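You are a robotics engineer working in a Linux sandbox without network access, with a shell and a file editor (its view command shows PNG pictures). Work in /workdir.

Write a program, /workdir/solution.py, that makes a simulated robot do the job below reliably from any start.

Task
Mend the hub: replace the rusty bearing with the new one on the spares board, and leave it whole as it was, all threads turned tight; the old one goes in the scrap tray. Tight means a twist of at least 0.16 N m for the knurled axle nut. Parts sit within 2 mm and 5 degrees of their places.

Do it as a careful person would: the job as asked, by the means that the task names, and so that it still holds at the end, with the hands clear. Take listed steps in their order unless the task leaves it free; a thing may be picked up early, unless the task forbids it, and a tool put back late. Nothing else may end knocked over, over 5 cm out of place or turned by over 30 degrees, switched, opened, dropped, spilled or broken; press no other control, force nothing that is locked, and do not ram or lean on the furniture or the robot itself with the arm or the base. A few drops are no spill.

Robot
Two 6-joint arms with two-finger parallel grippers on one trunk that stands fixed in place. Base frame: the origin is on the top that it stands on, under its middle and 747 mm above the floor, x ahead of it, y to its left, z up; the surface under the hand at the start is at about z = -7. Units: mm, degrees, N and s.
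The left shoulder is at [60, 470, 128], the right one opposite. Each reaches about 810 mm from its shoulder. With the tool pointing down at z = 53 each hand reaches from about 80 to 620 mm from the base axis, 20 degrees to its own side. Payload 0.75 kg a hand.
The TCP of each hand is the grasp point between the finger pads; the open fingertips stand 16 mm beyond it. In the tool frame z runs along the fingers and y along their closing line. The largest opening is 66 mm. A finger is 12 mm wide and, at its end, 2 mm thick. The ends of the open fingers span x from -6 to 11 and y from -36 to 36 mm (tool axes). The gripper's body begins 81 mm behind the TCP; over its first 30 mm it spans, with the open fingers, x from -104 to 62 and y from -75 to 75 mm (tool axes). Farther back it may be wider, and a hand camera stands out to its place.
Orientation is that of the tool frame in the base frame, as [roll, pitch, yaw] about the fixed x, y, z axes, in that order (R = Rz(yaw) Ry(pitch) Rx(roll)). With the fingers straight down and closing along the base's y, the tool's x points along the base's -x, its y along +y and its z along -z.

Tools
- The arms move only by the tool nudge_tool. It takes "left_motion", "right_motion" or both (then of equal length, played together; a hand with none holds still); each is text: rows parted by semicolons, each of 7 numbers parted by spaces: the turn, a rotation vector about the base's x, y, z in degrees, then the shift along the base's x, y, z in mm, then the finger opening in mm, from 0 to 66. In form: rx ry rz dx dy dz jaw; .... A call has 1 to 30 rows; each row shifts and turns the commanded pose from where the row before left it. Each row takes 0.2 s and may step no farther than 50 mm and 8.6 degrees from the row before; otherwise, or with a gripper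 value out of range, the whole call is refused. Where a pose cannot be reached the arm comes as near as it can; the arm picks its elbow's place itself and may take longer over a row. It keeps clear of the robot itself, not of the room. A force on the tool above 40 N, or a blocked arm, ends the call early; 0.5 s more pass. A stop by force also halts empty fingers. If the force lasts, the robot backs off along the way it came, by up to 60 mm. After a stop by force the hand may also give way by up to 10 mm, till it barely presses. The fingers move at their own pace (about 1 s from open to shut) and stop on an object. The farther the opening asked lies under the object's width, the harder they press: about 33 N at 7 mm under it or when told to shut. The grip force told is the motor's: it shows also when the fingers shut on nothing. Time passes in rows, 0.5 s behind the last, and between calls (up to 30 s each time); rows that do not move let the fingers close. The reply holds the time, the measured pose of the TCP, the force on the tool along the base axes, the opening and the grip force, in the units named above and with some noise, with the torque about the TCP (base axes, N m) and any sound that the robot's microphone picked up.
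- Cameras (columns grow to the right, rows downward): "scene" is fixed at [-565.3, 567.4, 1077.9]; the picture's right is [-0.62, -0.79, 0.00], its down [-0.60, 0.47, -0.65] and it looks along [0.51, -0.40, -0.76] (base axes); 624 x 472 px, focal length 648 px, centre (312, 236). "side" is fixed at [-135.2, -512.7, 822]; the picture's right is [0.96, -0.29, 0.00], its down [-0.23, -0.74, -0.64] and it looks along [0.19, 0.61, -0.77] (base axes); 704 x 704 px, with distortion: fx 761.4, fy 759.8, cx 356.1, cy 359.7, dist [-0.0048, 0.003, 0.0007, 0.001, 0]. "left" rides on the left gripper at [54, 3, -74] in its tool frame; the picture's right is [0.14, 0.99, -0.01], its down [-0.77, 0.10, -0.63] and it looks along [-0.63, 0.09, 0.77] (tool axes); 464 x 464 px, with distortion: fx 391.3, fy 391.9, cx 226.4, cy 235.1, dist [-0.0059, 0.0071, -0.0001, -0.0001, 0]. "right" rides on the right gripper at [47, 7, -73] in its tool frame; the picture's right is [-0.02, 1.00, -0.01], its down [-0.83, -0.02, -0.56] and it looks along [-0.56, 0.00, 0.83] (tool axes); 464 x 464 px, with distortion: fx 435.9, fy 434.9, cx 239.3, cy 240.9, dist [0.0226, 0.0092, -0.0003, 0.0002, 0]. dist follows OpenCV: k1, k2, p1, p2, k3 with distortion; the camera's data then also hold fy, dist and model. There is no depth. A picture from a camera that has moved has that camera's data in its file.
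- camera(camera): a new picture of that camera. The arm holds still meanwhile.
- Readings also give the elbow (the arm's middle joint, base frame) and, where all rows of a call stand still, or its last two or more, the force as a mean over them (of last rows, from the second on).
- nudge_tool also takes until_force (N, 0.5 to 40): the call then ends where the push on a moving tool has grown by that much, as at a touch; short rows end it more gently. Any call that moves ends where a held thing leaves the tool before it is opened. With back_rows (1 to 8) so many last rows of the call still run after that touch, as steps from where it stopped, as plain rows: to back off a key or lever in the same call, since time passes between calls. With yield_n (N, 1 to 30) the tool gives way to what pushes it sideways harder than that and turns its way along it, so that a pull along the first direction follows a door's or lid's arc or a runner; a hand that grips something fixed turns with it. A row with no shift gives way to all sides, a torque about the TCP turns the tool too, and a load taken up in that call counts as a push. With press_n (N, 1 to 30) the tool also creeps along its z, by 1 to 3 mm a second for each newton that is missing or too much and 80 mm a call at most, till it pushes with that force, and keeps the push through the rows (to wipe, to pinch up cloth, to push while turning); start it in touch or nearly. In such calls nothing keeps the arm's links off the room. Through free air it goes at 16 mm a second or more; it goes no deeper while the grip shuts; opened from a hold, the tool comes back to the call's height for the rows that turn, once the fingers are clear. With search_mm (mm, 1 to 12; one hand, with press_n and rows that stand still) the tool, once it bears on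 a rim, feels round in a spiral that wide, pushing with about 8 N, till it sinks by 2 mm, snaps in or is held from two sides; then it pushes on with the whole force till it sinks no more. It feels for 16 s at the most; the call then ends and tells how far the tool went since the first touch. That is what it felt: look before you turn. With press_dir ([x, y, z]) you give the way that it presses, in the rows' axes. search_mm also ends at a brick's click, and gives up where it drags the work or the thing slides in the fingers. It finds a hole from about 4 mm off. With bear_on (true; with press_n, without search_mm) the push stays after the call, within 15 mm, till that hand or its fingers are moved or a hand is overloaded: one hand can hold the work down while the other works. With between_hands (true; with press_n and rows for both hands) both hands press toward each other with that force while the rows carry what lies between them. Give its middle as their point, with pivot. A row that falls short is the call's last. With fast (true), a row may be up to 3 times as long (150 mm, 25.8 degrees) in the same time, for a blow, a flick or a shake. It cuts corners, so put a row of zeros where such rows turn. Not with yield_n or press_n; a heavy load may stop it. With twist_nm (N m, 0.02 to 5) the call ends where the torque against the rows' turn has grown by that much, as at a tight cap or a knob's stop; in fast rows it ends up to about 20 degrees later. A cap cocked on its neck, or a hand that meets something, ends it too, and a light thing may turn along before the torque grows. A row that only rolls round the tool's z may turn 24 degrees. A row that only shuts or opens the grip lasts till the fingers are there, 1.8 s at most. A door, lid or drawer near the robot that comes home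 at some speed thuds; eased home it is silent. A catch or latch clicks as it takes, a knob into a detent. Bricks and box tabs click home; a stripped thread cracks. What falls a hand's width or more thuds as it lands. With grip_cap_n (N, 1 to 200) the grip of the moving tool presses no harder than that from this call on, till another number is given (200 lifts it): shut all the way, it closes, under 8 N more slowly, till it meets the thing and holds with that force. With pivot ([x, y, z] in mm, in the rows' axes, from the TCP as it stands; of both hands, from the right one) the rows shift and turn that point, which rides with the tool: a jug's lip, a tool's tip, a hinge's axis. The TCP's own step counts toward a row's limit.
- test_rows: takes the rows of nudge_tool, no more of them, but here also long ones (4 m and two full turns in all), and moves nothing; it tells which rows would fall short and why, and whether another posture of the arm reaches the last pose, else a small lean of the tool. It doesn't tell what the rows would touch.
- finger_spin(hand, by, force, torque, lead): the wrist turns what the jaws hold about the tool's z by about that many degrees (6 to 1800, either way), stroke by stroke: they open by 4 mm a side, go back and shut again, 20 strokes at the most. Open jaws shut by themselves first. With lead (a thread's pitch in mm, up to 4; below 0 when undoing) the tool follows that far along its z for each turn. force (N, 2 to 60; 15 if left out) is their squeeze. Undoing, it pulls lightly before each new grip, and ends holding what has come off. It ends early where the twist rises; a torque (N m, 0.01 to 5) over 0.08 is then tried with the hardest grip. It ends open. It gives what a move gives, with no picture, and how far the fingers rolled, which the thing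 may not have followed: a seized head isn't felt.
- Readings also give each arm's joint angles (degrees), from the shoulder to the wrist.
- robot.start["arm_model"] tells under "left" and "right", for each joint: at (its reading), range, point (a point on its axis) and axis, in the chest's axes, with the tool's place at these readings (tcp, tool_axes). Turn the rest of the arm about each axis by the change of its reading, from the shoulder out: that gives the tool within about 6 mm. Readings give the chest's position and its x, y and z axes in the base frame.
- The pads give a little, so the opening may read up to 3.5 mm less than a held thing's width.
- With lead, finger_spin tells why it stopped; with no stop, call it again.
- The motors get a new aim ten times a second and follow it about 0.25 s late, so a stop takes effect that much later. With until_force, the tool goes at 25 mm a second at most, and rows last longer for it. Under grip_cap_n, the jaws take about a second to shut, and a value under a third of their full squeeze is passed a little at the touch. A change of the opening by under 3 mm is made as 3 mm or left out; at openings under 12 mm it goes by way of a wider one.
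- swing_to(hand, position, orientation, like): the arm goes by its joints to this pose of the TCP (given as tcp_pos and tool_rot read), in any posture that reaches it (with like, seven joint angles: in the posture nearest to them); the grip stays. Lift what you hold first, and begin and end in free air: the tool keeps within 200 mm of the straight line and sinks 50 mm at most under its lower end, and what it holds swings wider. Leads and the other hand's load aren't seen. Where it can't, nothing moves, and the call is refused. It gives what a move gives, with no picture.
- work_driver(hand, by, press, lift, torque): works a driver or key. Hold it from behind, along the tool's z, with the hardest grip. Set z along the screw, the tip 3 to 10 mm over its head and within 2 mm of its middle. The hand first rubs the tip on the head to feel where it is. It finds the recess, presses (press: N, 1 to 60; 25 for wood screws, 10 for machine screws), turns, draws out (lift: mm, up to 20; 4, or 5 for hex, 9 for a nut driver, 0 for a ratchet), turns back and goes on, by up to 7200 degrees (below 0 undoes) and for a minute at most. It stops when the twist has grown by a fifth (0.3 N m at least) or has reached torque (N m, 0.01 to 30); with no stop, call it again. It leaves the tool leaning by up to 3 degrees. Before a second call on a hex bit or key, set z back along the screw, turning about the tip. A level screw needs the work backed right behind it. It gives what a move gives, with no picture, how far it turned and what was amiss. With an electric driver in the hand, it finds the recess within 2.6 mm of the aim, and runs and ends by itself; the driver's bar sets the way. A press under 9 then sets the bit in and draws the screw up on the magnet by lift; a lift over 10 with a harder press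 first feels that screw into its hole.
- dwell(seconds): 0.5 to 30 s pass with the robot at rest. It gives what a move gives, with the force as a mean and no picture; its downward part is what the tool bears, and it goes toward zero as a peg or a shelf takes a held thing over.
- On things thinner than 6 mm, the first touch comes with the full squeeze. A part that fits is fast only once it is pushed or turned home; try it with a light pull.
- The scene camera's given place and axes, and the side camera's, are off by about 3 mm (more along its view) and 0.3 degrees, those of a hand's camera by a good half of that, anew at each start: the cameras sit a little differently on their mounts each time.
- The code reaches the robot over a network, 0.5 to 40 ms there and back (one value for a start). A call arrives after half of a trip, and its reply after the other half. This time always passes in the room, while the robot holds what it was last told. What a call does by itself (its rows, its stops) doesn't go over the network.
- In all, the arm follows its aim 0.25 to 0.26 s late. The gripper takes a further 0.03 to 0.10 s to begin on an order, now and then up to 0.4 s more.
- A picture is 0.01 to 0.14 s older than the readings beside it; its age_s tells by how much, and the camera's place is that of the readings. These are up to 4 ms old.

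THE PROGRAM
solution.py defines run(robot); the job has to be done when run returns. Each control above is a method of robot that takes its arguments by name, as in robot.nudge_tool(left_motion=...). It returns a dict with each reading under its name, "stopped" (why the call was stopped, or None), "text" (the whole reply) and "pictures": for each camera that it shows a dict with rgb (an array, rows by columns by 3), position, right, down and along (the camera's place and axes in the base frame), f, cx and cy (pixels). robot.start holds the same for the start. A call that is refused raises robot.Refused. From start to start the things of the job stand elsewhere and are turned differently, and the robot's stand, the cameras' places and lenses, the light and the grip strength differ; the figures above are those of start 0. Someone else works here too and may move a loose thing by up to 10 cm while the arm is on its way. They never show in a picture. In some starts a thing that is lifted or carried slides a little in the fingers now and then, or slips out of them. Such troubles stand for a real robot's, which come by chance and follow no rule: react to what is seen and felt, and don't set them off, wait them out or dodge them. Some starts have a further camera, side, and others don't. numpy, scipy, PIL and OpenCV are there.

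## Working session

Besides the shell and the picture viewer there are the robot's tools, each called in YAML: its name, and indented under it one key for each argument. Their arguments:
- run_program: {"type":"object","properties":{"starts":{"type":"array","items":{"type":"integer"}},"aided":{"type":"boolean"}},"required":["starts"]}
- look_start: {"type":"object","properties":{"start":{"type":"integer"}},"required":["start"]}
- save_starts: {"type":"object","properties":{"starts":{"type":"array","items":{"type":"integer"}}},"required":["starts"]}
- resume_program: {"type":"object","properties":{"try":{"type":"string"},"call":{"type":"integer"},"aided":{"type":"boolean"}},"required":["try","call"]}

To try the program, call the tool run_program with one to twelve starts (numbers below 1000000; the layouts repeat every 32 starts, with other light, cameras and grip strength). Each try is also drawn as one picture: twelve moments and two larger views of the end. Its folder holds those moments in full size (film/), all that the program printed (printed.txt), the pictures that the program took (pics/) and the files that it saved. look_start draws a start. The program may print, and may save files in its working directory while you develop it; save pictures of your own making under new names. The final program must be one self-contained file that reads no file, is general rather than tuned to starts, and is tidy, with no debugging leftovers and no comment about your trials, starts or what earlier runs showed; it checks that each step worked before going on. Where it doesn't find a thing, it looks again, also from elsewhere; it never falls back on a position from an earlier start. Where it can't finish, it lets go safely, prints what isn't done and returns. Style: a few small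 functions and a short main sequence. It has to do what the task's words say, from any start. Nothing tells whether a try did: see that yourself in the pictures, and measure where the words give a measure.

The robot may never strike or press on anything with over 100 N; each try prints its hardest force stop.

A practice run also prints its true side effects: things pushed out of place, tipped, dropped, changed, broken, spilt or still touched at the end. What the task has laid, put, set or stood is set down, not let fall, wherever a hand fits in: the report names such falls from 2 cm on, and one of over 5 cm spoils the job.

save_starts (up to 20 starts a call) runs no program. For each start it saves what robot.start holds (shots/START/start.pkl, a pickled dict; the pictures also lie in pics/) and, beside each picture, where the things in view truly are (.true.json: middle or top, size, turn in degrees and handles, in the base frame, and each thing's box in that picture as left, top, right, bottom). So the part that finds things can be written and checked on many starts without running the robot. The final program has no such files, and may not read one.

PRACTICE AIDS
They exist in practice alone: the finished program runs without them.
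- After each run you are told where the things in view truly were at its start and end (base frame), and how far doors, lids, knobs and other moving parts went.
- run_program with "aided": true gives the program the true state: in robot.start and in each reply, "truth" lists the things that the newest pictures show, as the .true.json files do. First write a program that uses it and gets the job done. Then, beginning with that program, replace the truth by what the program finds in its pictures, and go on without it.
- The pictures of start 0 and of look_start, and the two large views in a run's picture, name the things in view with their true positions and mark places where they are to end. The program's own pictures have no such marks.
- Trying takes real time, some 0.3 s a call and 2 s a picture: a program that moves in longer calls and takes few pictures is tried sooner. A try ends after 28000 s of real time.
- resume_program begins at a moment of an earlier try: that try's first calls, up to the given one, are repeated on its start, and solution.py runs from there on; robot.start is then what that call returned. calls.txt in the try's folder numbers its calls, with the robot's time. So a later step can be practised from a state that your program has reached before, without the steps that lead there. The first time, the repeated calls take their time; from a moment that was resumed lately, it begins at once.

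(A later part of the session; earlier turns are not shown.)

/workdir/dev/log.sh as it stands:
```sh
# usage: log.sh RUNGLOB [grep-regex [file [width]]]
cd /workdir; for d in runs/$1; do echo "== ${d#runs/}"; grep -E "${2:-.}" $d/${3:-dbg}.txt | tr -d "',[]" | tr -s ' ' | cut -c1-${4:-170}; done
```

```bash
cd /workdir; cat src/e_find.py
```

```text
# ---------------------------------------------------------------- finding things

SWINGS = (0, 20, -20, 40, -40, 65, -65, 90, -90, 120, -120, 150, -150)
DOUBTS = {5: 0, 15: 0.1, 75: 0.1, 85: 0.04, 95: 0.04, 105: 0.2, 125: 0.15, 160: 0.2, 175: 0.12}    # tilt: doubt


def backed(arm, pose, distance):
    """The pose drawn back so that the camera sees its place between the fingers, or else beside the load."""
    eye = arm.mount[:3, 3]
    if not arm.load:
        return pose @ frame(distance * eye / norm(eye))
    sight = arm.mount[:3, :3] @ [np.sign(eye @ arm.mount[:3, 0]) * (0.14 + arm.load.radius / 100), -0.32, 1]
    return pose @ frame(-eye - sight / sight[2] * (distance + arm.load.pinch - eye[2]))


def look(bench, arm, place, distance, swing=0):
    """A picture of a place from the arm's camera."""
    poses = (backed(arm, pointing(place, arm.heading(place) + swing + more, lean), distance)
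             for lean in (0, 15, -15, 30, 45) for more in SWINGS)
    pose = bench.posture(arm, poses, (), 66, 0)
    arm.jaw = arm.jaw if arm.load else 66
    bench.travel(arm, pose)
    return arm.view()


def sightings(views, part, height):
    """Places on the table where the fixed cameras see the part's colour, the likeliest first."""
    places = lattice((300, 480, 0), 5) + [120, 0, 0]
    score = sum(colour_match(view, part, frame([0, 0, height]), 1, places) ** 2 for view in views)
    found = []
    while score.max() > 0.04 and len(found) < 3:
        found.append(places[score.argmax()] * 1.)
        score[norm(places - found[-1], axis=1) < 50] = 0
    return found


def guesses(bench, part, last, height=0):
    """Places to look for a thing, with the distance to look from: where it was, then farther afield."""
    if last is not None:
        yield from ((last, 70), (last, 170))
    if part.colour:
        for arm in bench.arms:
            bench.rest(arm)
        yield from ((place, 120) for place in sightings(bench.overview(), part, height))
    places = lattice((200, 400, 0), 130) + [140., 0, 0]
    for index in np.argsort(norm(places - (bench.hub if last is None else last), axis=1)):
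        yield places[index], 170


def spot_hub(bench, view, place, reach, play=(3, 3, 0.5, 0.4)):
    """Where near a place the picture shows the foot of the hub with its present parts; None if it does not."""
    base = next((part for part in bench.stack if part.colour == 'red'), AXLE)
    model = base.joined([part for part in [AXLE, *bench.stack] if part not in (base, NUT)])
    model = replace(model, screens=base.solids_of([NUT_TRAVEL] * (NUT in bench.stack)))
    pose = search(view, model, raised(frame(place), base.seat * bench.size), bench.size, reach)
    pose = fit(view, model, pose, bench.size, play)
    shown(view, model, pose, bench.size, 'hub')  #D
    if match(view, model, pose, bench.size)[0] < (0.3 if base.colour else 0.5) - 0.2 * (reach < 10):
        return None
    return apply(pose, [0, 0, model.height * bench.size]) - [0, 0, AXLE.height * bench.size]


def sees_hub(bench, view, reach=6, place=None):
    """Whether the picture shows the hub; if so, its place is updated."""
    place = spot_hub(bench, view, bench.hub if place is None else place, reach)
    if place is not None:
        bench.hub = place * [1, 1, 0]
    return place is not None


def find_hub(bench):
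    """Look at the hub from close by, after searching for it if it has been moved; gives the picture."""
    for place, distance in guesses(bench, SHELL, bench.hub, SHELL.seat):
        with suppress(NoRoom):
            if distance == 70 or sees_hub(bench, look(bench, bench.worker, place + [0, 0, 110], distance), 110, place):
                before = bench.hub
                view = look(bench, bench.worker, bench.on_axle(AXLE.height), 50)
                if sees_hub(bench, view, 30) and norm(bench.hub - before) < 15:
                    return view
    raise Trouble('the hub is not to be seen')


def height_on_axle(bench, view, part, highest):
    """How far above its seat the picture shows a part on the axle; None if it is not there."""
    model = replace(part, screens=part.solids_of([each for each in [AXLE, *bench.stack] if each.seat != part.seat]))
    pose, shifts = frame(bench.on_axle(part.seat)), np.arange(-2, highest, 0.5)[:, None] * [0, 0, 1]
    pose = frame(shifts[match(view, model, pose, bench.size, shifts).argmax()]) @ pose
    pose = fit(view, model, pose, bench.size, (0.1, 0.1, 2, 0.1), (3, 2))
    shown(view, model, pose, bench.size, 'axle', lift=pose[2, 3] - part.seat * bench.size)  #D
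    return pose[2, 3] - part.seat * bench.size if match(view, model, pose, bench.size)[0] > 0.42 else None


def spot_loose(bench, view, part, pose, reach):
    """How well, and in what pose, the picture shows a loose part that lies about as in the given pose."""
    pose = search(view, part, pose, bench.size, reach, 12 if reach < 50 else 24)
    pose = fit(view, part, pose, bench.size, (5, 5, 5, 0.3 if abs(pose[2, 2]) > 0.99 else 10))
    eye, sight = view.pose[:3, 3], gap(pose, view.pose)[:3]
    x, y, _ = apply(inv(bench.leaflet), eye - sight * eye[2] / sight[2])
    possible = -12 < apply(pose, part.rims * bench.size)[:, 2].min() < 45 and (x < 8 or abs(y) > LEAFLET_WIDTH / 2 + 20)
    edge_on = not part.colour and part.height < part.radius and abs(sight @ pose[:3, 2]) < 0.2 * norm(sight)
    return (possible and not edge_on) * match(view, part, pose, bench.size)[0], pose


def likeliest_pose(bench, view, part, pose, reach):
    """The best score and pose of a loose part near a pose; far from it, the part may lie in any way."""
    middle, found = frame([0, 0, part.height * bench.size / 2]), []

    def consider(poses, around):
        for each in poses:
            score, each = spot_loose(bench, view, part, each, around)
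            doubt = np.interp(tilt_of(each), *zip(*DOUBTS.items())) * (0.4 if part.colour else 1)
            score = min(score, all_round_match(view, part, each, bench.size)) if reach > 50 else score
            found.append((score - doubt, score, each))
        return max(found, key=itemgetter(0))[1:]

    def tilted(place, tilt, yaws):
        return (upright(place, yaw) @ leaning(tilt) @ inv(middle) for yaw in yaws)

    level = frame(pose[:3, 3] * [1, 1, 0])
    score, best = consider([pose, level] + [reverse(level, part.height)] * (part is CAP), reach)
    tilts = [25] if part.colour == 'blue' or score < 0.52 else []
    if score < 0.68 and reach > 50:
        score, best = consider(tilted([*pose[:2, 3], part.radius], 90, range(0, 180, 20)), reach)
        tilts = [25, 50, 70, 125 if part is CAP else 90] if part.height < part.radius else [70, 90]
    for tilt in tilts:
        if score > 0.05:
            score, best = consider(tilted((best @ middle)[:3, 3], tilt, range(0, 360, 45 if tilt < 30 else 24)), 10)
    shown(view, part, best, bench.size, 'loose', scores=np.round([found[0][0], found[1][0], score], 2), guess_=pose, reach_=reach, loose_={k.name: v for k, v in bench.loose.items()})  #D
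    return score, best


def shell_way_round(bench, view, pose):
    """The shell's pose or its reverse, judged by the end that faces the camera: the lower end is red inside."""
    near, far = sorted((pose, reverse(pose, SHELL.height * bench.size)), key=lambda each: norm(gap(each, view.pose)[:3]))
    bore = view.project(apply(near, circle(12, 0, 16)))[None]
    return near if view.sample(view.colour('red') - 0.4 * view.clear, bore).sum() > 0 else far


def sees(bench, view, part, pose, reach):
    """Whether the picture shows a loose part near a pose, apart from the things known; if so, its pose is updated."""
    others = {**bench.loose, AXLE.joined(bench.stack): frame(bench.hub)}
    for other in others.keys() - {part, TRAY}:
        if not part.colour or other.colour == part.colour:
            view.hide(apply(others[other], other.rims * bench.size))
    if not part.colour:
        view.clear *= ~ndimage.binary_erosion(view.colour('red') + view.colour('yellow') > 0.5, iterations=3)
    score, pose = likeliest_pose(bench, view, part, pose, reach)
    if score < (0.38 if part.colour == 'red' else 0.52):
        return False
    bench.loose[part] = shell_way_round(bench, view, pose) if part.colour == 'red' else pose
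    return True


def find(bench, part):
    """Look for a loose part; if it is not where it was expected, a look from another side has to confirm it."""
    def spot():
        return apply(bench.loose[part], [0, 0, part.height / 2]) * [1, 1, 0]

    def shows(place, distance, swing=0):
        view = look(bench, bench.nearest(place), place + [0, 0, 0.7 * part.height + 4], distance, swing)
        return sees(bench, view, part, frame(place), 0.45 * (distance + 100))

    for guess, distance in guesses(bench, part, spot() if part in bench.loose else None, 4):
        with suppress(NoRoom):
            if shows(guess, distance) and (norm(spot() - guess) < 25 or shows(spot(), 80, 40) or shows(spot(), 80, -40)):
                return
    raise Trouble(f'the {part.name} is not to be seen')


def find_tray(bench, arm):
    """Look past the arm's load for a place in the tray that is well away from its walls."""
    for place, _ in guesses(bench, TRAY, bench.loose[TRAY][:3, 3] if TRAY in bench.loose else None):
        yellow = np.zeros_like(bench.bare)
        for swing in (0, 60, -60):
            with suppress(NoRoom):
                view = look(bench, arm, place, 200, swing)
                yellow |= (plan(view, view.colour('yellow'), 15) > 0.3) & (distances(place) < 200)
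                blobs = cv2.findContours(yellow.astype(np.uint8), cv2.RETR_EXTERNAL, cv2.CHAIN_APPROX_NONE)[0]
                hulls = sorted(map(cv2.convexHull, blobs), key=cv2.contourArea)[-1:]
                inside = CELL * ndimage.distance_transform_edt(cv2.fillPoly(np.zeros(yellow.shape), hulls, 1))
                note('  tray', place, inside.max(), level=2)  #D
                if inside.max() < 12:
                    break
                place = CELLS[inside > inside.max() - 5].mean(0)
                if inside.max() > 38:
                    bench.loose[TRAY] = frame(place)
                    return place
    raise Trouble('the scrap tray is not to be seen')


# ---------------------------------------------------------------- calibration

def adjust(bench, arm, looks):
    """Fit the joint offsets, the camera's mount and the hub's place and size so that all looks at it agree."""
    first = arm is bench.worker
    spread = np.r_[np.radians([3, 0.7, 0.7, 3, 3, 3]), 0, 5 * (not first), 8, np.radians([0.5, 0.5, 0]),
                   [1.5] * 3, np.radians([0.2] * 3), np.multiply([100, 100, 0, 0.06], first)]
    hub, size = bench.hub, 1 if first else bench.size

    def misfit(change):
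        values, errors = change * spread, [change]
        arm.offset, arm.base = values[:6], shifted(frame([0, 0, 4]), values[6:12])
        arm.mount, bench.hub, bench.size = shifted(arm.bracket, values[12:18]), hub + values[18:21], size + values[21]
        for joints, middle, axis in looks:
            camera = arm.pose_at(joints) @ arm.mount
            error = apply(camera, middle * bench.size) - bench.on_axle(FLANGE_TOP)
            errors += [error @ camera[:3, :3] / [0.25, 0.25, norm(middle) / 250], (camera[:2, :3] @ axis) / 0.015,
                       (arm.pose_at(joints) - arm.chain(joints)[1])[:1, 3] / 12]
        return np.concatenate(errors)

    left = misfit(least_squares(misfit, np.zeros(len(spread)), loss='soft_l1', f_scale=2).x)
    note(' adjust', np.degrees(arm.offset), gap(arm.base, frame())[2:5] * [1, 57, 57], gap(arm.mount, arm.bracket)[:3], round(bench.size, 4), bench.hub[:2], round(abs(left).max(), 1), level=2)  #D
    return abs(left).max()


def measure_shell(bench, arm, joints, view, reach, depth):
    """The joints, and the shell's flange and axis in the camera's frame; None if the picture does not show it."""
    model = replace(SHELL, screens=SHELL.solids_of([BEARING, CAP, NUT_TRAVEL]))
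    view.pose = arm.pose_at(joints) @ arm.mount
    pose = search(view, model, frame(bench.on_axle(SHELL.seat)), bench.size, reach, depth)
    pose = fit(view, model, pose, bench.size, (10, 10, 10, 5), (8, 5, 3, 2, 2) if depth else (3, 2, 2))
    shown(view, model, pose, bench.size, 'cal')  #D
    if match(view, model, pose, bench.size)[0] < 0.25:
        return None
    seen = inv(view.pose) @ pose
    return joints, apply(seen, [0, 0, (FLANGE_TOP - SHELL.seat) * bench.size]) / bench.size, seen[:3, 2]


def calibrate(bench, arm):
    """Look at the shell from several sides to learn where the hand and its camera truly are."""
    shots, looks = [], []
    for distance, swing in ((165, 0), (100, -80), (90, 0), (100, 80), (180, 60), (130, -40), (220, 0), (130, 40)):
        if len(looks) < 6 and (looks or distance > 150):
            with suppress(NoRoom):
                view = look(bench, arm, bench.on_axle(FLANGE_TOP), distance, swing)
                seen = measure_shell(bench, arm, arm.joints, view, 60, 40 if len(looks) < 3 else 8)
                if seen:
                    shots.append((arm.joints, view))
                    looks.append(seen)
                    adjust(bench, arm, looks)
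    looks = list(filter(None, (measure_shell(bench, arm, *shot, 4, 0) for shot in shots)))
    if len(looks) < 4 or adjust(bench, arm, looks) > 8:
        raise Trouble(f'the pictures of the {arm.hand} camera do not agree on the hub')


def touch(bench, height, jaw):
    """Lower the fingertips, astride the axle, till they touch; gives the pose at which they would be at a height."""
    arm = bench.worker
    find_hub(bench)
    place = bench.on_axle(height) + [0, 0, TIP]
    pose = bench.posture(arm, (pointing(place, arm.heading(place) + swing) for swing in SWINGS), [AXLE])
    arm.jaw = jaw * bench.size
    arm.move(raised(pose, (AXLE.height - height) * bench.size + 10))
    arm.creep(raised(pose, 8), stride=12)
    arm.creep(raised(pose, -8))
    arm.relax()
    return pose


def gauge_fingers(bench):
    """Touch the shell's flange to learn how far the worker's fingertips stand out from its camera."""
    arm = bench.worker
    pose = touch(bench, FLANGE_TOP, 47)
    longer = arm.pose[2, 3] - pose[2, 3]
    note(' gauge', longer, arm.width)  #D
    arm.move(raised(pose, 65))
    if abs(longer) > 7:
        raise Trouble('the fingers do not touch the flange where it is seen')
    arm.base, arm.mount = raised(arm.base, -longer), frame([0, 0, -longer]) @ arm.mount
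```

```bash
cd /workdir; cat src/f_handle.py
```

```text
# ---------------------------------------------------------------- handling loose parts

LEANS = (30, 15, 45, 0, -20, -45)       # between the fingers and the axis of a part that is only to be moved


def grips(bench, arm, part, pose, leans):
    """Tool poses that grip a part with fairly level jaws, the handiest first; a tipped part is taken from above."""
    heading, height = arm.heading(pose[:3, 3]), part.pinch
    liked = pointing(pose[:3, 3], heading, leans[0] * (not tipped(pose)))
    if tipped(pose):
        height, leans = part.waist, [side * tilt_of(pose) + more for side in (1, -1) for more in (0, 15, -15)]
    poses = (withdrawn(pose @ pointing([0, 0, height * bench.size], heading + swing, lean), -2.5 * tipped(pose))
             for lean in leans for swing in range(-180, 180, 15))
    return sorted((each for each in poses if abs(each[2, 1]) < 0.45 and each[2, 2] < -0.55),
                  key=lambda each: norm(gap(each, liked)[3:]) + 10 * abs(each[2, 1]))


def carries(arm, place, tilts=(0,)):
    """Tool poses that hold the load at a place, upright or at one of some tilts, the handiest first."""
    held = inv(arm.hold)
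    held = upright([0, 0, 0], np.degrees(np.arctan2(held[0, 1], held[1, 1]))) @ held
    for tilt, swing in product(tilts, SWINGS):
        low = apply(leaning(tilt), arm.load.rims)[:, 2].min() * bool(tilt)
        yield upright(place, arm.heading(place) + swing) @ raised(leaning(tilt), -low) @ held


def placings(arm, place):
    """Tool poses that set the load down at a place; a ring may touch down with its edge."""
    if arm.load.ring_like:
        return carries(arm, place, (0, 15, -15, 30, -30, 50, -50))
    return carries(arm, place, (tilt_of(-arm.hold), -tilt_of(-arm.hold)) if tipped(-arm.hold) else (0,))


def grasp(bench, arm, part, rest, pose, over=0):
    """Lower the open fingers round a part that rests in a pose, from some height over it, and grip it."""
    arm.span = part.span(rest) * bench.size
    arm.jaw = arm.span + (7 if part in bench.stack else 18)
    arm.move(raised(pose, apply(rest, part.rims * bench.size)[:, 2].max() - pose[2, 3] + over + 14))
    if arm.creep(pose, stride=10) > 3:
        raise Trouble(f'the fingers do not get round the {part.name}')
    arm.grip(0)
    note(' grasp', part.name, arm.width, arm.squeeze, 'f', arm.force, (inv(arm.pose) @ rest)[:3, 3], level=2)  #D
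    if not arm.holds:
        raise Trouble(f'the fingers missed the {part.name}')
    arm.load, arm.hold = part, inv(arm.pose) @ rest
    check_load(bench, arm)


def check_load(bench, arm):
    """Measure in a picture how the load sits in the fingers now."""
    part, view, size, held = arm.load, arm.view(past_load=False), bench.size, arm.pose @ arm.hold
    model = replace(part, colour='', screens=part.solids_of([AXLE] * (part in bench.stack)))
    poses = [fit(view, model, search(view, model, held, size, 0), size, (2, 2, 1, 0.7))]
    for tilt in (0, -0.2, 0.2):
        pose = search(view, model, arm.pose @ frame(rotation=turn([0, tilt, 0])) @ arm.hold, size, 7, 8)
        poses.append(fit(view, model, pose, size, (4, 4, 4, 4 if tilt else 1)))
    scores = [match(view, model, pose, size)[0] - doubt for pose, doubt in zip(poses, (0, 0.08, 0.18, 0.18))]
    shown(view, model, poses[np.argmax(scores)], size, 'hand', scores=np.round(scores, 2), slid=gap(inv(arm.pose) @ poses[np.argmax(scores)], arm.hold) * [1, 1, 1, 57, 57, 57], free=gap(inv(arm.pose) @ poses[1], arm.hold) * [1, 1, 1, 57, 57, 57], held_=held, tool_=arm.pose)  #D
    if max(scores) < 0.33 or not arm.holds:
        raise Trouble(f'the {part.name} is not in the fingers')
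    arm.hold = inv(arm.pose) @ poses[np.argmax(scores)]


def let_go(arm, rise):
    """Open the fingers a little and draw them off upward."""
    arm.grip(arm.width + 14)
    arm.load = None
    arm.move(raised(arm.target, rise))


def back_off(arm):
    """Open the fingers wide and draw them back from what they helped to hold."""
    arm.load = None
    arm.grip(66)
    arm.move(withdrawn(arm.target, 60))
    arm.busy = False


def pick_up(bench, part, arm, leans):
    """Take a loose part that has been found, once a close look shows it lying as expected."""
    for _ in range(4):
        known = bench.loose[part]
        pose = bench.posture(arm, grips(bench, arm, part, known, leans), [part, TRAY], part.span(known) + 18)
        arm.jaw = min(part.span(known) + 24, 66)
        stands = [backed(arm, pose, 75), withdrawn(pose, 110)] * int(tipped(known)) + [withdrawn(pose, 50)]
        bench.travel(arm, next((each for each in stands if bench.fits(arm, [each], [part], arm.jaw, 0)), stands[-1]))
        if not sees(bench, arm.view(), part, known, 30):
            raise Trouble(f'the {part.name} is no longer where it was')
        rest = bench.loose[part]
        if rest[:3, 2] @ known[:3, 2] > 0.98 and norm(gap(rest, known)[:2]) < 10:
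            options = grips(bench, arm, part, rest, leans) or [rest @ inv(known) @ pose]
            grasp(bench, arm, part, rest, min(options, key=lambda each: norm(gap(each, pose)[3:])))
            del bench.loose[part]
            return arm.move(raised(arm.target, 45))
    raise Trouble(f'it is not to be seen how the {part.name} lies')


def set_down(bench, arm, place):
    """Set the load down at a place by touch, and let go."""
    part = arm.load
    pose = bench.posture(arm, placings(arm, place), [TRAY], part.width + 18)
    rest = pose @ arm.hold
    bench.travel(arm, raised(pose, 50))
    check_load(bench, arm)
    arm.move(raised(rest @ inv(arm.hold), 28))
    if arm.creep(raised(rest @ inv(arm.hold), 8), stride=6) > 2 or arm.creep(raised(rest @ inv(arm.hold), -12)) < 0.5:
        raise Trouble(f'the {part.name} does not come to rest where it should')
    bench.loose[part] = frame((arm.pose @ arm.hold)[:3, 3])
    note(' set', part.name, bench.loose[part][:3, 3])  #D
    let_go(arm, 50)


def free_spot(bench, arm, taker, leans):
    """A bare place on the table where the arm can set its load down and the taker can grip it, or None."""
    margin = np.min([CELL * ndimage.distance_transform_edt(bench.bare), distances(bench.hub) - 75,
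                     *(distances(pose[:3, 3]) - part.radius - 5 for part, pose in bench.loose.items())], axis=0)
    cost = 0.3 * distances(bench.hub) - 4 * np.minimum(margin - arm.load.radius, 45) - np.minimum(distances(0), 170)
    for shoulder in (arm.shoulder, taker.shoulder):
        behind_trunk = (CELLS[..., 0] < 80) & (CELLS[..., 1] * np.sign(shoulder[1]) < 110)
        cost += 0.25 * np.maximum(abs(distances(shoulder) - 380), 70)
        cost[(margin < arm.load.radius + 12) | (distances(shoulder) > 670) | behind_trunk] = np.inf
    best = None, 0
    while np.isfinite(cost.min()) and best[1] < 14:
        place = CELLS.reshape(-1, 3)[cost.argmin()] * 1.
        options = (arm, list(placings(arm, place))), (taker, grips(bench, taker, arm.load, frame(place), leans))
        for room in (2, 8, 14):
            if room > best[1] and all(bench.fits(*each, (), arm.load.width + 18, 50, room) for each in options):
                best = place, room
        cost[distances(place) < 20] = np.inf
    return best[0]


def put_aside(bench, arm, taker, leans=(0,)):
    """Stand the arm's load on the table where the taker can grip it, if possible at one of the leans."""
    for each in (leans, LEANS):
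        place = free_spot(bench, arm, taker, each)
        if place is not None:
            return set_down(bench, arm, place)
    raise NoRoom(f'there is no free place for the {arm.load.name}')


def take_over(bench, taker, giver):
    """Let the taker grip the top of the giver's load, with its jaws across the giver's."""
    part, rest = giver.load, giver.pose @ giver.hold
    across = np.degrees(np.arctan2(giver.hold[1, 1], giver.hold[1, 0]))
    grip = min((pointing([0, 0, part.pinch * bench.size], across + swing) for swing in (0, 180)),
               key=lambda each: abs(taker.joints_for(rest @ each)[5]))
    taker.span = part.width * bench.size
    taker.jaw = taker.span + 22
    bench.travel(taker, withdrawn(rest @ grip, 60))
    view, model = taker.view(), replace(part, colour='')
    view.pose = inv(rest) @ view.pose
    seen = fit(view, model, search(view, model, frame(), bench.size, 8), bench.size, (3, 3, 2, 2))
    shown(view, model, seen, bench.size, 'over')  #D
    if match(view, model, seen, bench.size)[0] > 0.3:
        rest = rest @ seen
    taker.busy = True
    for distance in (25, 18, 0, 0):
        taker.move(withdrawn(rest @ grip, distance), 5)
        taker.trim += (taker.goal - taker.joints) / 2
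    with suppress(Trouble):
        taker.grip(0)
    taker.play([], rest=3)
    note(' taken', taker.width, taker.span, (inv(rest @ grip) @ taker.pose)[:3, 3])  #D
    if not taker.holds:
        raise Trouble(f'the fingers missed the {part.name}')
    taker.load, taker.hold, taker.busy = part, inv(taker.pose) @ rest, False
    back_off(giver)


def turn_up(bench, giver):
    """Pass a load that was picked up tipped to the other hand, halfway between the shoulders."""
    taker, (x, y, z) = bench.other(giver), giver.hold[:3, 2]
    place = (giver.shoulder + taker.shoulder) / 2 + [0, 0, 140]
    roll = np.clip(np.degrees(np.arctan2(y, -x)), -165, 165) * (z < 0.95)
    bench.travel(giver, pointing(place, giver.heading(place) - giver.veer, 45 if z < 0.3 else 90) @ upright([0, 0, 0], roll))
    giver.busy = True
    try:
        take_over(bench, taker, giver)
    finally:
        giver.busy = False


def way_to_grip(bench, part, taker, leans):
    """The arm that is to take a loose part, and the leans; if possible, the taker and these leans."""
    pose = bench.loose[part]
    for arm, tilts in ((taker, leans), (taker, LEANS), (bench.other(taker), LEANS)):
        if bench.fits(arm, grips(bench, arm, part, pose, tilts), [part, TRAY], part.span(pose) + 18):
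            return arm, tilts
    return taker, leans


def fetch(bench, part, taker, leans=(0,)):
    """Get a loose part into the taker's fingers at one of the leans, by way of the table or the other hand."""
    for _ in range(8):
        holder = next((arm for arm in bench.arms if arm.load is part), None)
        if holder is taker and -taker.hold[2, 2] > np.cos(np.radians(max(leans) + 18)):
            return
        if not holder:
            find(bench, part)
            pick_up(bench, part, *way_to_grip(bench, part, taker, leans))
        elif tipped(-holder.hold) and not part.ring_like:
            turn_up(bench, holder)
        else:
            put_aside(bench, holder, taker, leans)
            pick_up(bench, part, *way_to_grip(bench, part, taker, leans))
    raise Trouble(f'the {part.name} does not come into the {taker.hand} hand')


def park(bench, part):
    """Stand a part that has come off the hub on the table."""
    fetch(bench, part, bench.worker, (0, *LEANS))
    put_aside(bench, bench.worker, bench.worker)


def scrap(bench, part):
    """Lay a part in the scrap tray, and see that it lies there."""
    if TRAY not in bench.loose:
        find_tray(bench, bench.helper)
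    place = bench.loose[TRAY][:3, 3]
    arm = next((arm for arm in bench.arms if arm.load is part and bench.fits(arm, placings(arm, place), [TRAY], 66, 120, 12)),
               bench.nearest(place))
    fetch(bench, part, arm, (0, *LEANS))
    place = find_tray(bench, arm)
    set_down(bench, arm, place + [0, 0, 3])
    if not sees(bench, look(bench, arm, place + [0, 0, 12], 70), part, frame(place + [0, 0, 3]), 40):
        raise Trouble(f'the {part.name} is not in the tray')
```

```bash
cd /workdir; cat src/g_hub.py src/y_debug.py src/z_main.py; cat dev/e21.py
```

```text
# ---------------------------------------------------------------- work on the axle

STROKE = 160                # the wrist turns the nut from this angle to its opposite
TIGHT = 0.16                # N m
BEARING_FELT = 122.6        # height of the fingertips on an upper bearing that is home


def lift_clear(bench, arm):
    """Draw the load up and off the axle."""
    rise = bench.on_axle(AXLE.height)[2] - (arm.pose @ arm.hold)[2, 3]
    level = frame(arm.pose[:3, 3], arm.target[:3, :3])
    if arm.creep(raised(level, rise + 6), stride=6, force=6) > 4:
        raise Trouble(f'the {arm.load.name} sticks on the axle')
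    arm.move(raised(level, rise + 30))
    if not arm.holds:
        raise Trouble(f'the {arm.load.name} has slipped from the fingers')


def grip_on_axle(bench, part, leans):
    """Grip the topmost part on the axle."""
    arm = bench.worker
    find_hub(bench)
    rest = frame(bench.on_axle(part.seat))
    over = (AXLE.height - part.seat - part.height) * bench.size
    pose = bench.posture(arm, grips(bench, arm, part, rest, leans), [AXLE], part.width + 18, over + 50)
    bench.travel(arm, withdrawn(pose, over + 50) @ frame([leans[0], 0, 0]))
    if not sees_hub(bench, arm.view()):
        raise Trouble('the hub is no longer where it was')
    moved = frame(bench.on_axle(part.seat) - rest[:3, 3])
    grasp(bench, arm, part, moved @ rest, moved @ pose, over)


def hold_shell(bench):
    """Let the helper take hold of the shell's barrel from the side and bear down on it."""
    arm = bench.helper
    find_hub(bench)
    place = bench.on_axle(BARREL)
    poses = (pointing(place, arm.heading(place) + swing, lean) for swing in SWINGS[:7] for lean in (70, 64))
    pose = bench.posture(arm, poses, [AXLE], 66, 0)
    arm.jaw = 66
    bench.travel(arm, withdrawn(pose, 60))
    seen = spot_hub(bench, arm.view(), bench.hub, 25, (5, 5, 5, 1))
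    if seen is None:
        raise Trouble('the hub is no longer where it was')
    note(' helper sees', seen - bench.hub, np.degrees(arm.joints))  #D
    arm.busy = True
    arm.move(frame(seen - bench.hub) @ pose, 4)
    arm.grip(15)
    note(' helper holds', arm.width, gap(arm.pose, frame(seen - bench.hub) @ pose)[:3], truth('stand'))  #D
    if abs(arm.width - 29 * bench.size) > 4:
        raise Trouble('the fingers missed the hub shell')
    while arm.force < 19 and arm.pull > -28:
        arm.pull -= 4
        arm.play([], rest=2)
        note('  bear', arm.pull, gap(arm.pose, arm.target)[:3], arm.reply[arm.hand + '_force'], truth('stand'), level=2)  #D


def twist_out(arm):
    """Twist the gripped bearing to and fro under a growing pull till it comes out of the shell."""
    gripped, angle = arm.pose, np.degrees(arm.goal[5])
    for stroke in range(22):
        arm.pull = 5 + 0.7 * stroke
        arm.roll(angle + 8 * (-1) ** stroke, rise=0.5, step=3)
        note('  pull', arm.pull, gap(arm.pose, gripped)[:3], arm.force, arm.twist, arm.width, truth('rusty', 'shell'), level=2)  #D
        if arm.pose[2, 3] > gripped[2, 3] + 6.5:
            return arm.relax()
    raise Trouble(f'the {arm.load.name} sticks in the shell')


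def take_off(bench, part):
    """Take the topmost part off the axle."""
    if part is NUT:
        unscrew(bench)
    else:
        if part.seat == UPPER_SEAT:
            hold_shell(bench)
        grip_on_axle(bench, part, (30, 25, 38) if part.seat == LOWER_SEAT else (0,))
        if bench.helper.busy:
            twist_out(bench.worker)
        lift_clear(bench, bench.worker)
    bench.stack.remove(part)
    if bench.helper.busy:
        back_off(bench.helper)


def over_axle(bench, part):
    """Bring a part over the axle's end, looking at both on the way; gives the tool pose at which they touch."""
    arm = bench.worker
    fetch(bench, part, arm)
    find_hub(bench)
    rest = bench.posture(arm, carries(arm, bench.on_axle(part.seat)), [AXLE], part.width + 14, 100) @ arm.hold
    rest[:3, 3] = bench.on_axle(AXLE.height - part.bore)
    arm.move(raised(rest @ inv(arm.hold), part.bore * bench.size + 14), 12)
    check_load(bench, arm)
    if arm.creep(raised(rest @ inv(arm.hold), 7), stride=8) > 2:
        raise Trouble(f'the {part.name} does not go over the axle')
    return rest @ inv(arm.hold)


def enter(bench, pose, caught):
    """Try the load on the axle's end, each time where it is then likeliest to fit, till it has caught."""
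    arm, spots = bench.worker, lattice((3.5, 3.5, 0), 0.25)
    belief = np.exp(-norm(spots, axis=1) / 0.6)
    near = np.exp(-(norm(spots[:, None] - spots, axis=2) / 0.8) ** 2)
    for attempt in range(7):
        aim = frame(spots[(near @ belief).argmax()]) @ pose
        if attempt:
            arm.move(raised(aim, 10))
        left = arm.creep(raised(aim, -4))
        note(' enter', arm.load.name, attempt, 'left %.1f' % left, (inv(pose) @ arm.pose)[:2, 3])  #D
        tried = gap(arm.pose, pose)[:3] * [1, 1, 0]
        if caught(left):
            return
        belief *= 0.1 + ramp(norm(spots - tried, axis=1), 0.5, 1.3)
    raise Trouble(f'the {arm.load.name} does not go on the axle')


def slide_on(bench, part):
    """Slide a part down the axle to its seat."""
    arm = bench.worker
    pose = over_axle(bench, part)
    enter(bench, pose, lambda left: left < 1)
    depth = min((AXLE.height - part.seat - part.bore) * bench.size + 2, PALM + part.pinch)
    pose[:2, 3] = (pose[:2, 3] + arm.pose[:2, 3]) / 2
    left = arm.creep(raised(pose, -depth), stride=6, force=6)
    note(' slid', part.name, 'left %.1f' % left, 'high %.1f' % ((arm.pose @ arm.hold)[2, 3] - part.seat * bench.size))  #D
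    if left > 9:
        raise Trouble(f'the {part.name} sticks on the axle')
    bench.stack.append(part)
    let_go(arm, max(bench.on_axle(AXLE.height)[2] - arm.pose[2, 3], 0) + 25)


def press_home(bench):
    """Press on the upper bearing with the fingertips till it is felt to be down on its seat."""
    arm = bench.worker
    pose = touch(bench, BEARING_FELT, 23)
    note(' before press', arm.pose[2, 3] - pose[2, 3])  #D
    for force in range(4, 52, 4):
        arm.pull = -force
        arm.play([], rest=2)
        high = arm.pose[2, 3] - pose[2, 3]
        note('  press', arm.pull, arm.force, round(high, 2), level=2)  #D
        if arm.force > (32 if high > 0.5 else 22):
            break
    note(' after press', high, arm.force)  #D
    arm.relax()
    arm.move(raised(pose, 55))
    if high > 1.4:
        raise Trouble('the upper bearing does not go home')


def grip_nut(bench, angle):
    """Grip the nut lightly with the wrist at an angle; gives its height above its seat."""
    arm = bench.worker
    arm.trim = np.zeros(6)
    arm.roll(angle, rise=13)
    arm.anchor()
    view = arm.view()
    high = height_on_axle(bench, view, NUT, 14) if sees_hub(bench, view) else None
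    if high is None:
        raise Trouble('the nut is not seen on the axle')
    rest = raised(frame(bench.on_axle(NUT.seat)), high)
    if arm.creep(frame(apply(rest, [0, 0, NUT.pinch]), arm.target[:3, :3]), stride=4) > 3:
        raise Trouble('the fingers do not get round the nut')
    arm.span = NUT.width * bench.size
    arm.grip(arm.span - 4.5)
    if not arm.holds:
        raise Trouble('the fingers missed the nut')
    arm.hold = inv(arm.pose) @ rest
    note(' nut %.1f' % high, bench.hub[:2], arm.hold[:3, 3], arm.width, arm.squeeze, truth('nut', 'stand'), level=2)  #D
    return high


def approach_nut(bench):
    arm = bench.worker
    find_hub(bench)
    place = bench.on_axle(AXLE.height) + [0, 0, 20]
    arm.jaw = NUT.width * bench.size + 20
    arm.move(pointing(place, arm.heading(place)))


def nut_is_free(bench):
    """Whether the gripped nut follows a light pull."""
    arm = bench.worker
    left = arm.creep(raised(frame(arm.pose[:3, 3], arm.target[:3, :3]), 4), force=3)
    note(' pull left %.1f' % left, level=2)  #D
    arm.relax()
    return left < 1.5


def unscrew(bench):
    """Turn the nut off the axle, stroke by stroke."""
    arm = bench.worker
    approach_nut(bench)
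    for stroke in range(12):
        high = grip_nut(bench, STROKE)
        if stroke == 0:
            arm.grip(arm.jaw - 6)
            arm.roll(STROKE - 40, step=6)
            arm.grip(arm.jaw + 6)
        arm.roll(-STROKE)
        if high > (AXLE.height - NUT.seat) * bench.size - 2 * PITCH and nut_is_free(bench):
            arm.load = NUT
            arm.grip(arm.jaw - 6)
            return arm.move(raised(arm.target, 30))
        arm.grip(arm.width + 20)
    raise Trouble('the nut does not come off')


def tighten(arm):
    """Turn the gripped nut on in small steps; tells whether several of them needed more than the twist asked."""
    arm.grip(0)
    excess = 0
    for angle in np.arange(np.degrees(arm.goal[5]) + 2, STROKE + 8, 2)[:25]:
        arm.roll(angle, step=1, rest=2)
        excess = max(excess + arm.twist - TIGHT, 0)
        note('  tighten %.0f lag %.2f' % (angle, np.degrees(arm.goal[5] + arm.trim[5] - arm.joints[5])), arm.twist, [t['yaw'] for t in TRUTH['now'] if 'axle' in t['name']], level=2)  #D
        if excess > 0.3:
            return True
    return False


def start_nut(bench, nut):
    """Set the nut on the axle's end and give it a first turn, so that it holds against a light pull."""
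    arm = bench.worker

    def caught(_):
        angle = np.degrees(arm.goal[5])
        arm.roll(STROKE, rise=-1, step=16)
        if not nut_is_free(bench):
            return True
        arm.roll(angle, rise=4)
        return False

    enter(bench, over_axle(bench, nut), caught)
    bench.stack.append(nut)
    let_go(arm, 35)


def screw_down(bench):
    """Turn the nut down stroke by stroke till it is tight, and see that it is on its seat."""
    arm = bench.worker
    approach_nut(bench)
    for _ in range(12):
        high = grip_nut(bench, -STROKE)
        turned = arm.roll(STROKE, rise=-min(PITCH, high), step=22 if high > 2.5 * PITCH else 7, twist_nm=0.1)
        tight = not turned and tighten(arm)
        arm.grip(arm.width + 20)
        if tight:
            break
    arm.move(raised(arm.target, 35))
    high = height_on_axle(bench, find_hub(bench), NUT, 14)
    note(' nut end', high)  #D
    if not tight or high is None or high > 1.8:
        raise Trouble('the nut is not tight on its seat')


import pickle, sys, time, traceback  #D
np.set_printoptions(precision=2, suppress=True, linewidth=400)  #D
_files = {1: open('dbg.txt', 'w'), 2: open('all.txt', 'w')}; TRUTH = {}; STATE = dict(t=0, n=0, p=0, shown=[])  #D
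def note(*a, level=1):  #D
    for k in range(level, 3): print('%d/%.0f' % (STATE['n'], STATE['t']), *a, file=_files[k], flush=True)  #D
def heard(arm, reply):  #D
    odd = [l for l in reply['text'].split('\n') if not l.startswith(('left_', 'right_', 'chest', 'time_s')) and 'joints allow' not in l and 'stops so far' not in l]  #D
    if odd: note('  !', arm.hand, odd, arm.pose[:3, 3], reply[arm.hand + '_force'])  #D
def truth(*names):  #D
    return [(t['name'][:7], *[round(v) for v in t['centre']], t['tilt']) for t in TRUTH.get('now', []) if 'tilt' in t and any(n in t['name'] for n in names)]  #D
def shown(view, part, pose, size, tag, **more):  #D
    score = match(view, part, pose, size)[0]  #D
    STATE['shown'].append(dict(n=view.lens['n'], cam=view.pose, clear=np.packbits(view.clear > 0), part=vars(part).copy(), pose=pose, size=size, tag=tag, score=score, truth=TRUTH.get('now'), **more))  #D
    pickle.dump(STATE['shown'], open('shown.pkl', 'wb'))  #D
    note('  see', tag, part.name, pose[:3, 3], np.degrees(pose[:2, 2]).round(1), round(float(score), 2), *['%s %s' % (k, np.round(v, 2)) for k, v in more.items() if k[-1] != '_'], 'p%d' % view.lens['n'], level=2)  #D
class Spy:  #D
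    def __init__(self, robot):  #D
        self._r, self.start, self.Refused = robot, robot.start, robot.Refused; TRUTH['now'] = robot.start.get('truth', [])  #D
    def __getattr__(self, name):  #D
        def call(**k):  #D
            o = getattr(self._r, name)(**k); STATE['n'] += 1; STATE['t'] = o.get('time_s', STATE['t'])  #D
            if 'truth' in o: TRUTH['now'] = o['truth']  #D
            for p in o.get('pictures', {}).values(): p['n'] = STATE['p']; STATE['p'] += 1  #D
            return o  #D
        return call  #D
RESUME = None  #D
def keep(bench, steps):  #D
    names = {id(v): k for k, v in globals().items() if isinstance(v, (Part, type, type(keep))) and k not in ('Rotation',)}  #D
    class P(pickle.Pickler):  #D
        def persistent_id(self, o): return 'robot' if o is bench.robot else names.get(id(o))  #D
    with open('state%d.pkl' % STATE['n'], 'wb') as f: P(f).dump((bench, steps, STATE['n'], list(bench.robot.start['pictures'])))  #D
def restore(robot):  #D
    class U(pickle.Unpickler):  #D
        def persistent_load(self, k): return robot if k == 'robot' else globals()[k]  #D
    import io, zlib  #D
    bench, steps, STATE['n'], cams = U(io.BytesIO(zlib.decompress(min(RESUME, key=lambda r: abs(r[0] - robot.start['time_s']))[1]))).load(); robot.start = dict(pictures=cams)  #D
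    if 'experiment' in globals(): steps = experiment(bench, steps)  #D
    return bench, steps  #D
# ---------------------------------------------------------------- the job

VEERS = (0, 15, -15, 0, 30, -30)


def survey(bench):
    """See from afar where the things are, and choose the arm that works on the hub."""
    views = []
    for _ in range(2):
        views += bench.overview()
        bench.leaflet = find_leaflet(2 * views + [arm.view() for arm in bench.arms])
        for arm in bench.arms:
            bench.rest(arm)
    for part in (TRAY, BEARING):
        bench.loose.update({part: frame(place) for place in sightings(views, part, 4)[:1]})
    for place in sightings(views, SHELL, SHELL.seat):
        bench.hub, bench.worker, bench.helper = place, bench.nearest(place), bench.other(bench.nearest(place))
        with suppress(Trouble):
            calibrate(bench, bench.worker)
            note('size %.3f' % bench.size, [round(t['size'][2] / 148, 3) for t in TRUTH['now'] if t['name'] == 'axle stand'], 'leaflet', [apply(inv(bench.leaflet), t['centre'])[:2] - [97, 0] for t in TRUTH['now'] if t['name'] == 'hub leaflet'])  #D
            return
    raise Trouble('the hub is not to be seen')


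def calibrate_helper(bench):
    """Bring the helper's calibration in line with the worker's, by way of the hub that both see."""
    find_hub(bench)
    before = bench.hub
    calibrate(bench, bench.helper)
    find_hub(bench)
    if norm(bench.hub - before) > 5:
        raise Trouble('the hub has been moved')


def inspect_bearings(bench):
    """See whether the upper bearing has rust or a clean blue seal; gives the steps that follow from that."""
    view, pose = find_hub(bench), frame(bench.on_axle(UPPER_SEAT))
    blue, rust = (colour_match(view, part, pose, bench.size, np.zeros((1, 3)))[0] for part in (BEARING, RUSTY))
    note(' colours', blue, rust)  #D
    if abs(blue - rust) < 0.15:
        raise Trouble('it is not to be seen which bearing is rusty')
    if blue > rust:
        below, rusty, above = [], replace(RUSTY, seat=LOWER_SEAT), [SPACER, SHELL.joined([BEARING])]
    else:
        below, rusty, above = [SPACER, SHELL], RUSTY, []
    spare = replace(BEARING, name='new bearing', seat=rusty.seat)
    bench.stack = [*below, rusty, *above]
    bench.loose = {spare if part is BEARING else part: pose for part, pose in bench.loose.items()}
    return [(remove, part) for part in [*reversed(above), rusty]] + [(mount, part) for part in [spare, *above]]


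def remove(bench, part):
    """Take a part off the axle and put it aside, or in the tray if it is rusty."""
    if part in bench.stack:
        take_off(bench, part)
    (scrap if part.colour == 'rust' else park)(bench, part)


def mount(bench, part):
    """Put a part on the axle, and see that it is on its seat."""
    if part not in bench.stack:
        (start_nut if part is NUT else slide_on)(bench, part)
    if part is NUT:
        screw_down(bench)
    elif part.seat + part.height == CAP.seat:
        press_home(bench)
    high = height_on_axle(bench, find_hub(bench), part, 14)
    note(' mounted', part.name, high, truth(part.name[-4:], 'stand'))  #D
    if high is None or high > 2:
        raise Trouble(f'the {part.name} is not on its seat')


def trace_lost(bench, part, place):
    """Note whether a part that left the fingers at a place has come to lie on the axle or on the table."""
    bench.stack = [each for each in bench.stack if each is not part] + [part]
    if norm((place - bench.hub)[:2]) < 25:
        view = look(bench, bench.worker, bench.on_axle(AXLE.height), 50)
        if sees_hub(bench, view, 30) and height_on_axle(bench, view, part, 14) is not None:
            return
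    bench.loose[bench.stack.pop()] = frame(place * [1, 1, 0])


def recover(bench):
    """After trouble, bring the arms into free air; a part that is caught on the axle is left there."""
    lost = []
    for arm in bench.arms:
        arm.wake()
    for arm in (bench.worker, bench.helper):
        below = bench.hub is not None and norm((arm.pose[:3, 3] - bench.hub)[:2]) < 25
        below = below * max(AXLE.height * bench.size - (arm.pose @ (arm.hold if arm.load else frame()))[2, 3], 0)
        if arm.load and (below > arm.load.bore * bench.size + 3 or not arm.holds):
            lost.append((arm.load, arm.pose[:3, 3]))
            arm.load = None
        if arm.busy:
            back_off(arm)
        elif below or arm.pose[2, 3] < 100:
            arm.grip(arm.jaw if arm.load else arm.width + 14)
            arm.move(raised(arm.target, below + 40))
        arm.wake()
    for part, place in lost:
        trace_lost(bench, part, place)


def persist(bench, step, *details):
    """Do a step; after trouble, recover and try it again with the hands turned another way."""
    for veer in VEERS:
        bench.worker.veer = bench.helper.veer = veer
        note('STEP', step.__name__, *[getattr(d, 'name', '') for d in details], truth('stand', *[d.name[-5:] for d in details if hasattr(d, 'name')]))  #D
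        try:
            return step(bench, *details)
        except Trouble:
            note('TROUBLE', traceback.format_exc().split('Trouble: ')[-1].split('NoRoom: ')[-1].strip(), '|', ' '.join('%s:%d' % (f.name, f.lineno) for f in traceback.extract_tb(sys.exc_info()[2])[1:]))  #D
            if veer == VEERS[-1]:
                raise
        with suppress(Trouble):
            recover(bench)


def withdraw(bench):
    """Set down whatever is still held, and take the hands out of the way."""
    with suppress(Trouble):
        recover(bench)
    for arm in bench.arms:
        with suppress(Trouble):
            if arm.load:
                put_aside(bench, arm, arm)
            if not arm.busy:
                bench.rest(arm)


def run(robot):
    robot = Spy(robot)  #D
    bench = Bench(robot) if not RESUME else None  #D
    bench = Bench(robot)  #R
    steps = [(survey,), (calibrate_helper,), (gauge_fingers,),
             (remove, NUT), (remove, CAP), (inspect_bearings,), (mount, CAP), (mount, NUT)]
    if RESUME: bench, steps = restore(robot)  #D
    try:
        while steps:
            keep(bench, steps)  #D
            steps[:1] = persist(bench, *steps[0]) or []
        print('The hub is mended, and the rusty bearing is in the scrap tray.')
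    except Trouble as trouble:
        undone = [' '.join([step.__name__, *(part.name for part in parts)]) for step, *parts in steps]
        print(f'Stopped because {trouble}. Not done: {", ".join(undone)}.')
    except Exception: note(traceback.format_exc()[-1200:]); print('CRASH'); return  #D
    withdraw(bench)
    bench.overview(); note('END', truth('stand', 'bear', 'shell', 'cap', 'nut', 'spacer'))  #D

_set_down, _dropped = set_down, set()
def set_down(bench, arm, place):
    part = arm.load
    if part.name in _dropped or part.colour == 'rust':
        return _set_down(bench, arm, place)
    _dropped.add(part.name)
    lean = 78 if part.height < 20 else 45
    pose = bench.posture(arm, [pointing(place + [0, 0, 85 if part.colour == 'red' else 64], arm.heading(place) + s, lean) for s in SWINGS], (), 30, 0)
    bench.travel(arm, pose)
    arm.grip(66)
    raise Trouble('dropped on purpose')
_persist = persist
def persist(bench, step, *details):
    if step is mount: raise Trouble('enough')
    if step is remove and details[0].colour == 'rust': raise Trouble('enough')
    try: return _persist(bench, step, *details)
    except Trouble:
        if step is not remove or details[0] in bench.stack: raise
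        note('GAVE UP', details[0].name); recover(bench)
VEERS = (0, 15, -15, 30)
_guesses = guesses
def guesses(*a):
    for k, g in enumerate(_guesses(*a)):
        if k < 7: yield g
```

```bash
cd /workdir; ls runs | tail -12; bash dev/log.sh '04[789]*' 'taken|TROUB|GAVE' dbg 200 | cut -c1-200 | tail -70
```

```text
047_start16
047_start2
047_start3
048_start11
048_start14
048_start2
048_start3
049_start14
049_start2
049_start21
049_start28
049_start31
550/728 TROUBLE dropped on purpose | remove:1585 park:1212 put_aside:1136 set_down:1688
588/785 taken 16.9 17.95591804247015
== 049_start14
224/298 TROUBLE dropped on purpose | remove:1588 park:1221 put_aside:1146 set_down:1691
311/406 TROUBLE dropped on purpose | remove:1588 park:1221 put_aside:1146 set_down:1691
358/487 taken 19.2 19.153837894512748 0.41 -0.02 2.07
481/644 TROUBLE dropped on purpose | remove:1588 park:1221 put_aside:1146 set_down:1691
520/717 taken 37.2 37.34998389429986 1.02 0.49 0.01
633/864 TROUBLE dropped on purpose | remove:1588 park:1221 put_aside:1146 set_down:1691
672/921 taken 15.5 16.280762210335837 0.43 -0.25 0.67
== 049_start2
220/281 TROUBLE the right arm was stopped on its way | remove:1588 park:1221 put_aside:1146 set_down:1689 travel:726 follow:500 play:489
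288/357 TROUBLE dropped on purpose | remove:1588 park:1221 put_aside:1146 set_down:1691
390/487 TROUBLE dropped on purpose | remove:1588 park:1221 put_aside:1146 set_down:1691
409/550 TROUBLE the hub shell is no longer where it was | remove:1588 park:1220 fetch:1209 pick_up:1096
422/588 TROUBLE the hub shell is no longer where it was | remove:1588 park:1220 fetch:1209 pick_up:1096
432/604 TROUBLE the right arm has no room or reach | remove:1588 park:1220 fetch:1209 pick_up:1091 posture:706
432/604 GAVE UP hub shell
481/682 TROUBLE dropped on purpose | remove:1588 park:1221 put_aside:1146 set_down:1691
501/714 TROUBLE the fingers do not get round the spacer tube | remove:1588 park:1220 fetch:1209 pick_up:1100 grasp:1048
511/725 TROUBLE the right arm has no room or reach | remove:1588 park:1220 fetch:1209 pick_up:1091 posture:706
518/737 TROUBLE the right arm has no room or reach | remove:1588 park:1220 fetch:1209 pick_up:1091 posture:706
518/737 GAVE UP spacer tube
== 049_start21
244/324 TROUBLE dropped on purpose | remove:1588 park:1221 put_aside:1146 set_down:1691
331/419 TROUBLE dropped on purpose | remove:1588 park:1221 put_aside:1146 set_down:1691
368/480 TROUBLE the left arm finds no clear way | remove:1588 park:1220 fetch:1211 turn_up:1187 take_over:1158 travel:724
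374/485 TROUBLE the left arm finds no clear way | remove:1588 park:1220 fetch:1211 turn_up:1187 take_over:1158 travel:724
380/491 TROUBLE the left arm finds no clear way | remove:1588 park:1220 fetch:1211 turn_up:1187 take_over:1158 travel:724
380/491 GAVE UP dust cap
433/551 TROUBLE dropped on purpose | remove:1588 park:1221 put_aside:1146 set_down:1691
473/625 taken 49.6 36.6776967166965 -0.91 0.12 0.02
473/625 TROUBLE the fingers missed the hub shell | remove:1588 park:1220 fetch:1211 turn_up:1187 take_over:1174
494/654 taken 43.3 36.6776967166965 0.66 -0.04 -0.2 
494/654 TROUBLE the fingers missed the hub shell | remove:1588 park:1220 fetch:1211 turn_up:1187 take_over:1174
515/685 taken 43.3 36.6776967166965 0.33 1.58 -0.6 
515/685 TROUBLE the fingers missed the hub shell | remove:1588 park:1220 fetch:1211 turn_up:1187 take_over:1174
515/685 GAVE UP hub shell
550/736 TROUBLE the hub is not to be seen | remove:1587 take_off:1314 grip_on_axle:1259 find_hub:817
579/771 TROUBLE the hub is not to be seen | remove:1587 take_off:1314 grip_on_axle:1259 find_hub:817
608/808 TROUBLE the hub is not to be seen | remove:1587 take_off:1314 grip_on_axle:1259 find_hub:817
637/841 TROUBLE the hub is not to be seen | remove:1587 take_off:1314 grip_on_axle:1259 find_hub:817
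== 049_start28
183/246 TROUBLE dropped on purpose | remove:1588 park:1221 put_aside:1146 set_down:1691
214/327 TROUBLE the axle nut is not to be seen | remove:1588 park:1220 fetch:1208 find:904
341/515 TROUBLE dropped on purpose | remove:1588 park:1221 put_aside:1146 set_down:1691
441/631 TROUBLE dropped on purpose | remove:1588 park:1221 put_aside:1146 set_down:1691
482/710 taken 39.6 40.23125588232794 -0.95 -1.09 1.42
532/785 TROUBLE the left arm was stopped on its way | remove:1588 park:1220 fetch:1214 pick_up:1102 move:532 play:489
632/935 TROUBLE dropped on purpose | remove:1588 park:1221 put_aside:1146 set_down:1691
672/994 taken 16.3 17.536701282040383 0.55 0.07 1.34
== 049_start31
240/310 TROUBLE dropped on purpose | remove:1588 park:1221 put_aside:1146 set_down:1691
325/407 TROUBLE dropped on purpose | remove:1588 park:1221 put_aside:1146 set_down:1691
353/500 TROUBLE the dust cap is not to be seen | remove:1588 park:1220 fetch:1208 find:904
366/537 TROUBLE the right arm has no room or reach | remove:1588 park:1220 fetch:1209 pick_up:1091 posture:706
376/557 TROUBLE the right arm has no room or reach | remove:1588 park:1220 fetch:1209 pick_up:1091 posture:706
376/557 GAVE UP dust cap
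430/631 TROUBLE dropped on purpose | remove:1588 park:1221 put_aside:1146 set_down:1691
470/712 taken 51.4 37.675513004310574 -0.12 -1.85 1.49
470/712 TROUBLE the fingers missed the hub shell | remove:1588 park:1220 fetch:1211 turn_up:1187 take_over:1174
492/745 taken 51.4 37.675513004310574 -1. 0.22 1.16
492/745 TROUBLE the fingers missed the hub shell | remove:1588 park:1220 fetch:1211 turn_up:1187 take_over:1174
514/779 taken 45.1 37.675513004310574 -0.87 -0.83 -0.46
514/779 TROUBLE the fingers missed the hub shell | remove:1588 park:1220 fetch:1211 turn_up:1187 take_over:1174
514/779 GAVE UP hub shell
555/836 TROUBLE the hub is not to be seen | remove:1587 take_off:1314 grip_on_axle:1259 find_hub:817
590/877 TROUBLE the hub is not to be seen | remove:1587 take_off:1314 grip_on_axle:1259 find_hub:817
625/922 TROUBLE the hub is not to be seen | remove:1587 take_off:1314 grip_on_axle:1259 find_hub:817
660/962 TROUBLE the hub is not to be seen | remove:1587 take_off:1314 grip_on_axle:1259 find_hub:817
```

```bash
cd /workdir; python3 dev/ov.py '049*' 'tag=="over"' 5 300; cat dev/ov.py | head -40
```

```text
11
# usage: ov.py RUNGLOB filter-expr [cols size]
__name__='x'; exec(open('/workdir/dev/t9.py').read())
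ims=[]; full=os.environ.get('FULL')
for d in sorted(glob.glob('/workdir/runs/'+sys.argv[1])):
    for s in looks(d):
        if not eval(sys.argv[2],dict(s,name=s['part']['name'],np=np)): continue
        v=view_of(s); part=Part(**s['part']); pts,_=outline(v,part,s['pose'],s['size']); u=v.project(apply(s['pose'],pts))
        c=np.clip((u.min(0)+u.max(0))/2,0,463); h=min(232,max((u.max(0)-u.min(0)).max()*.62,40))
        if full: c,h=(232,232),232
        ims.append(draw(v,[u],max(1,int(300/h)),(*c,h),text='%s p%d %s %.2f'%(d.split('start')[1],s['n'],s['tag'],s['score'])))
print(len(ims)); mont(ims[:int(os.environ.get('N',36))],int(sys.argv[3]) if len(sys.argv)>3 else 5,int(sys.argv[4]) if len(sys.argv)>4 else 280,rot=False)
```

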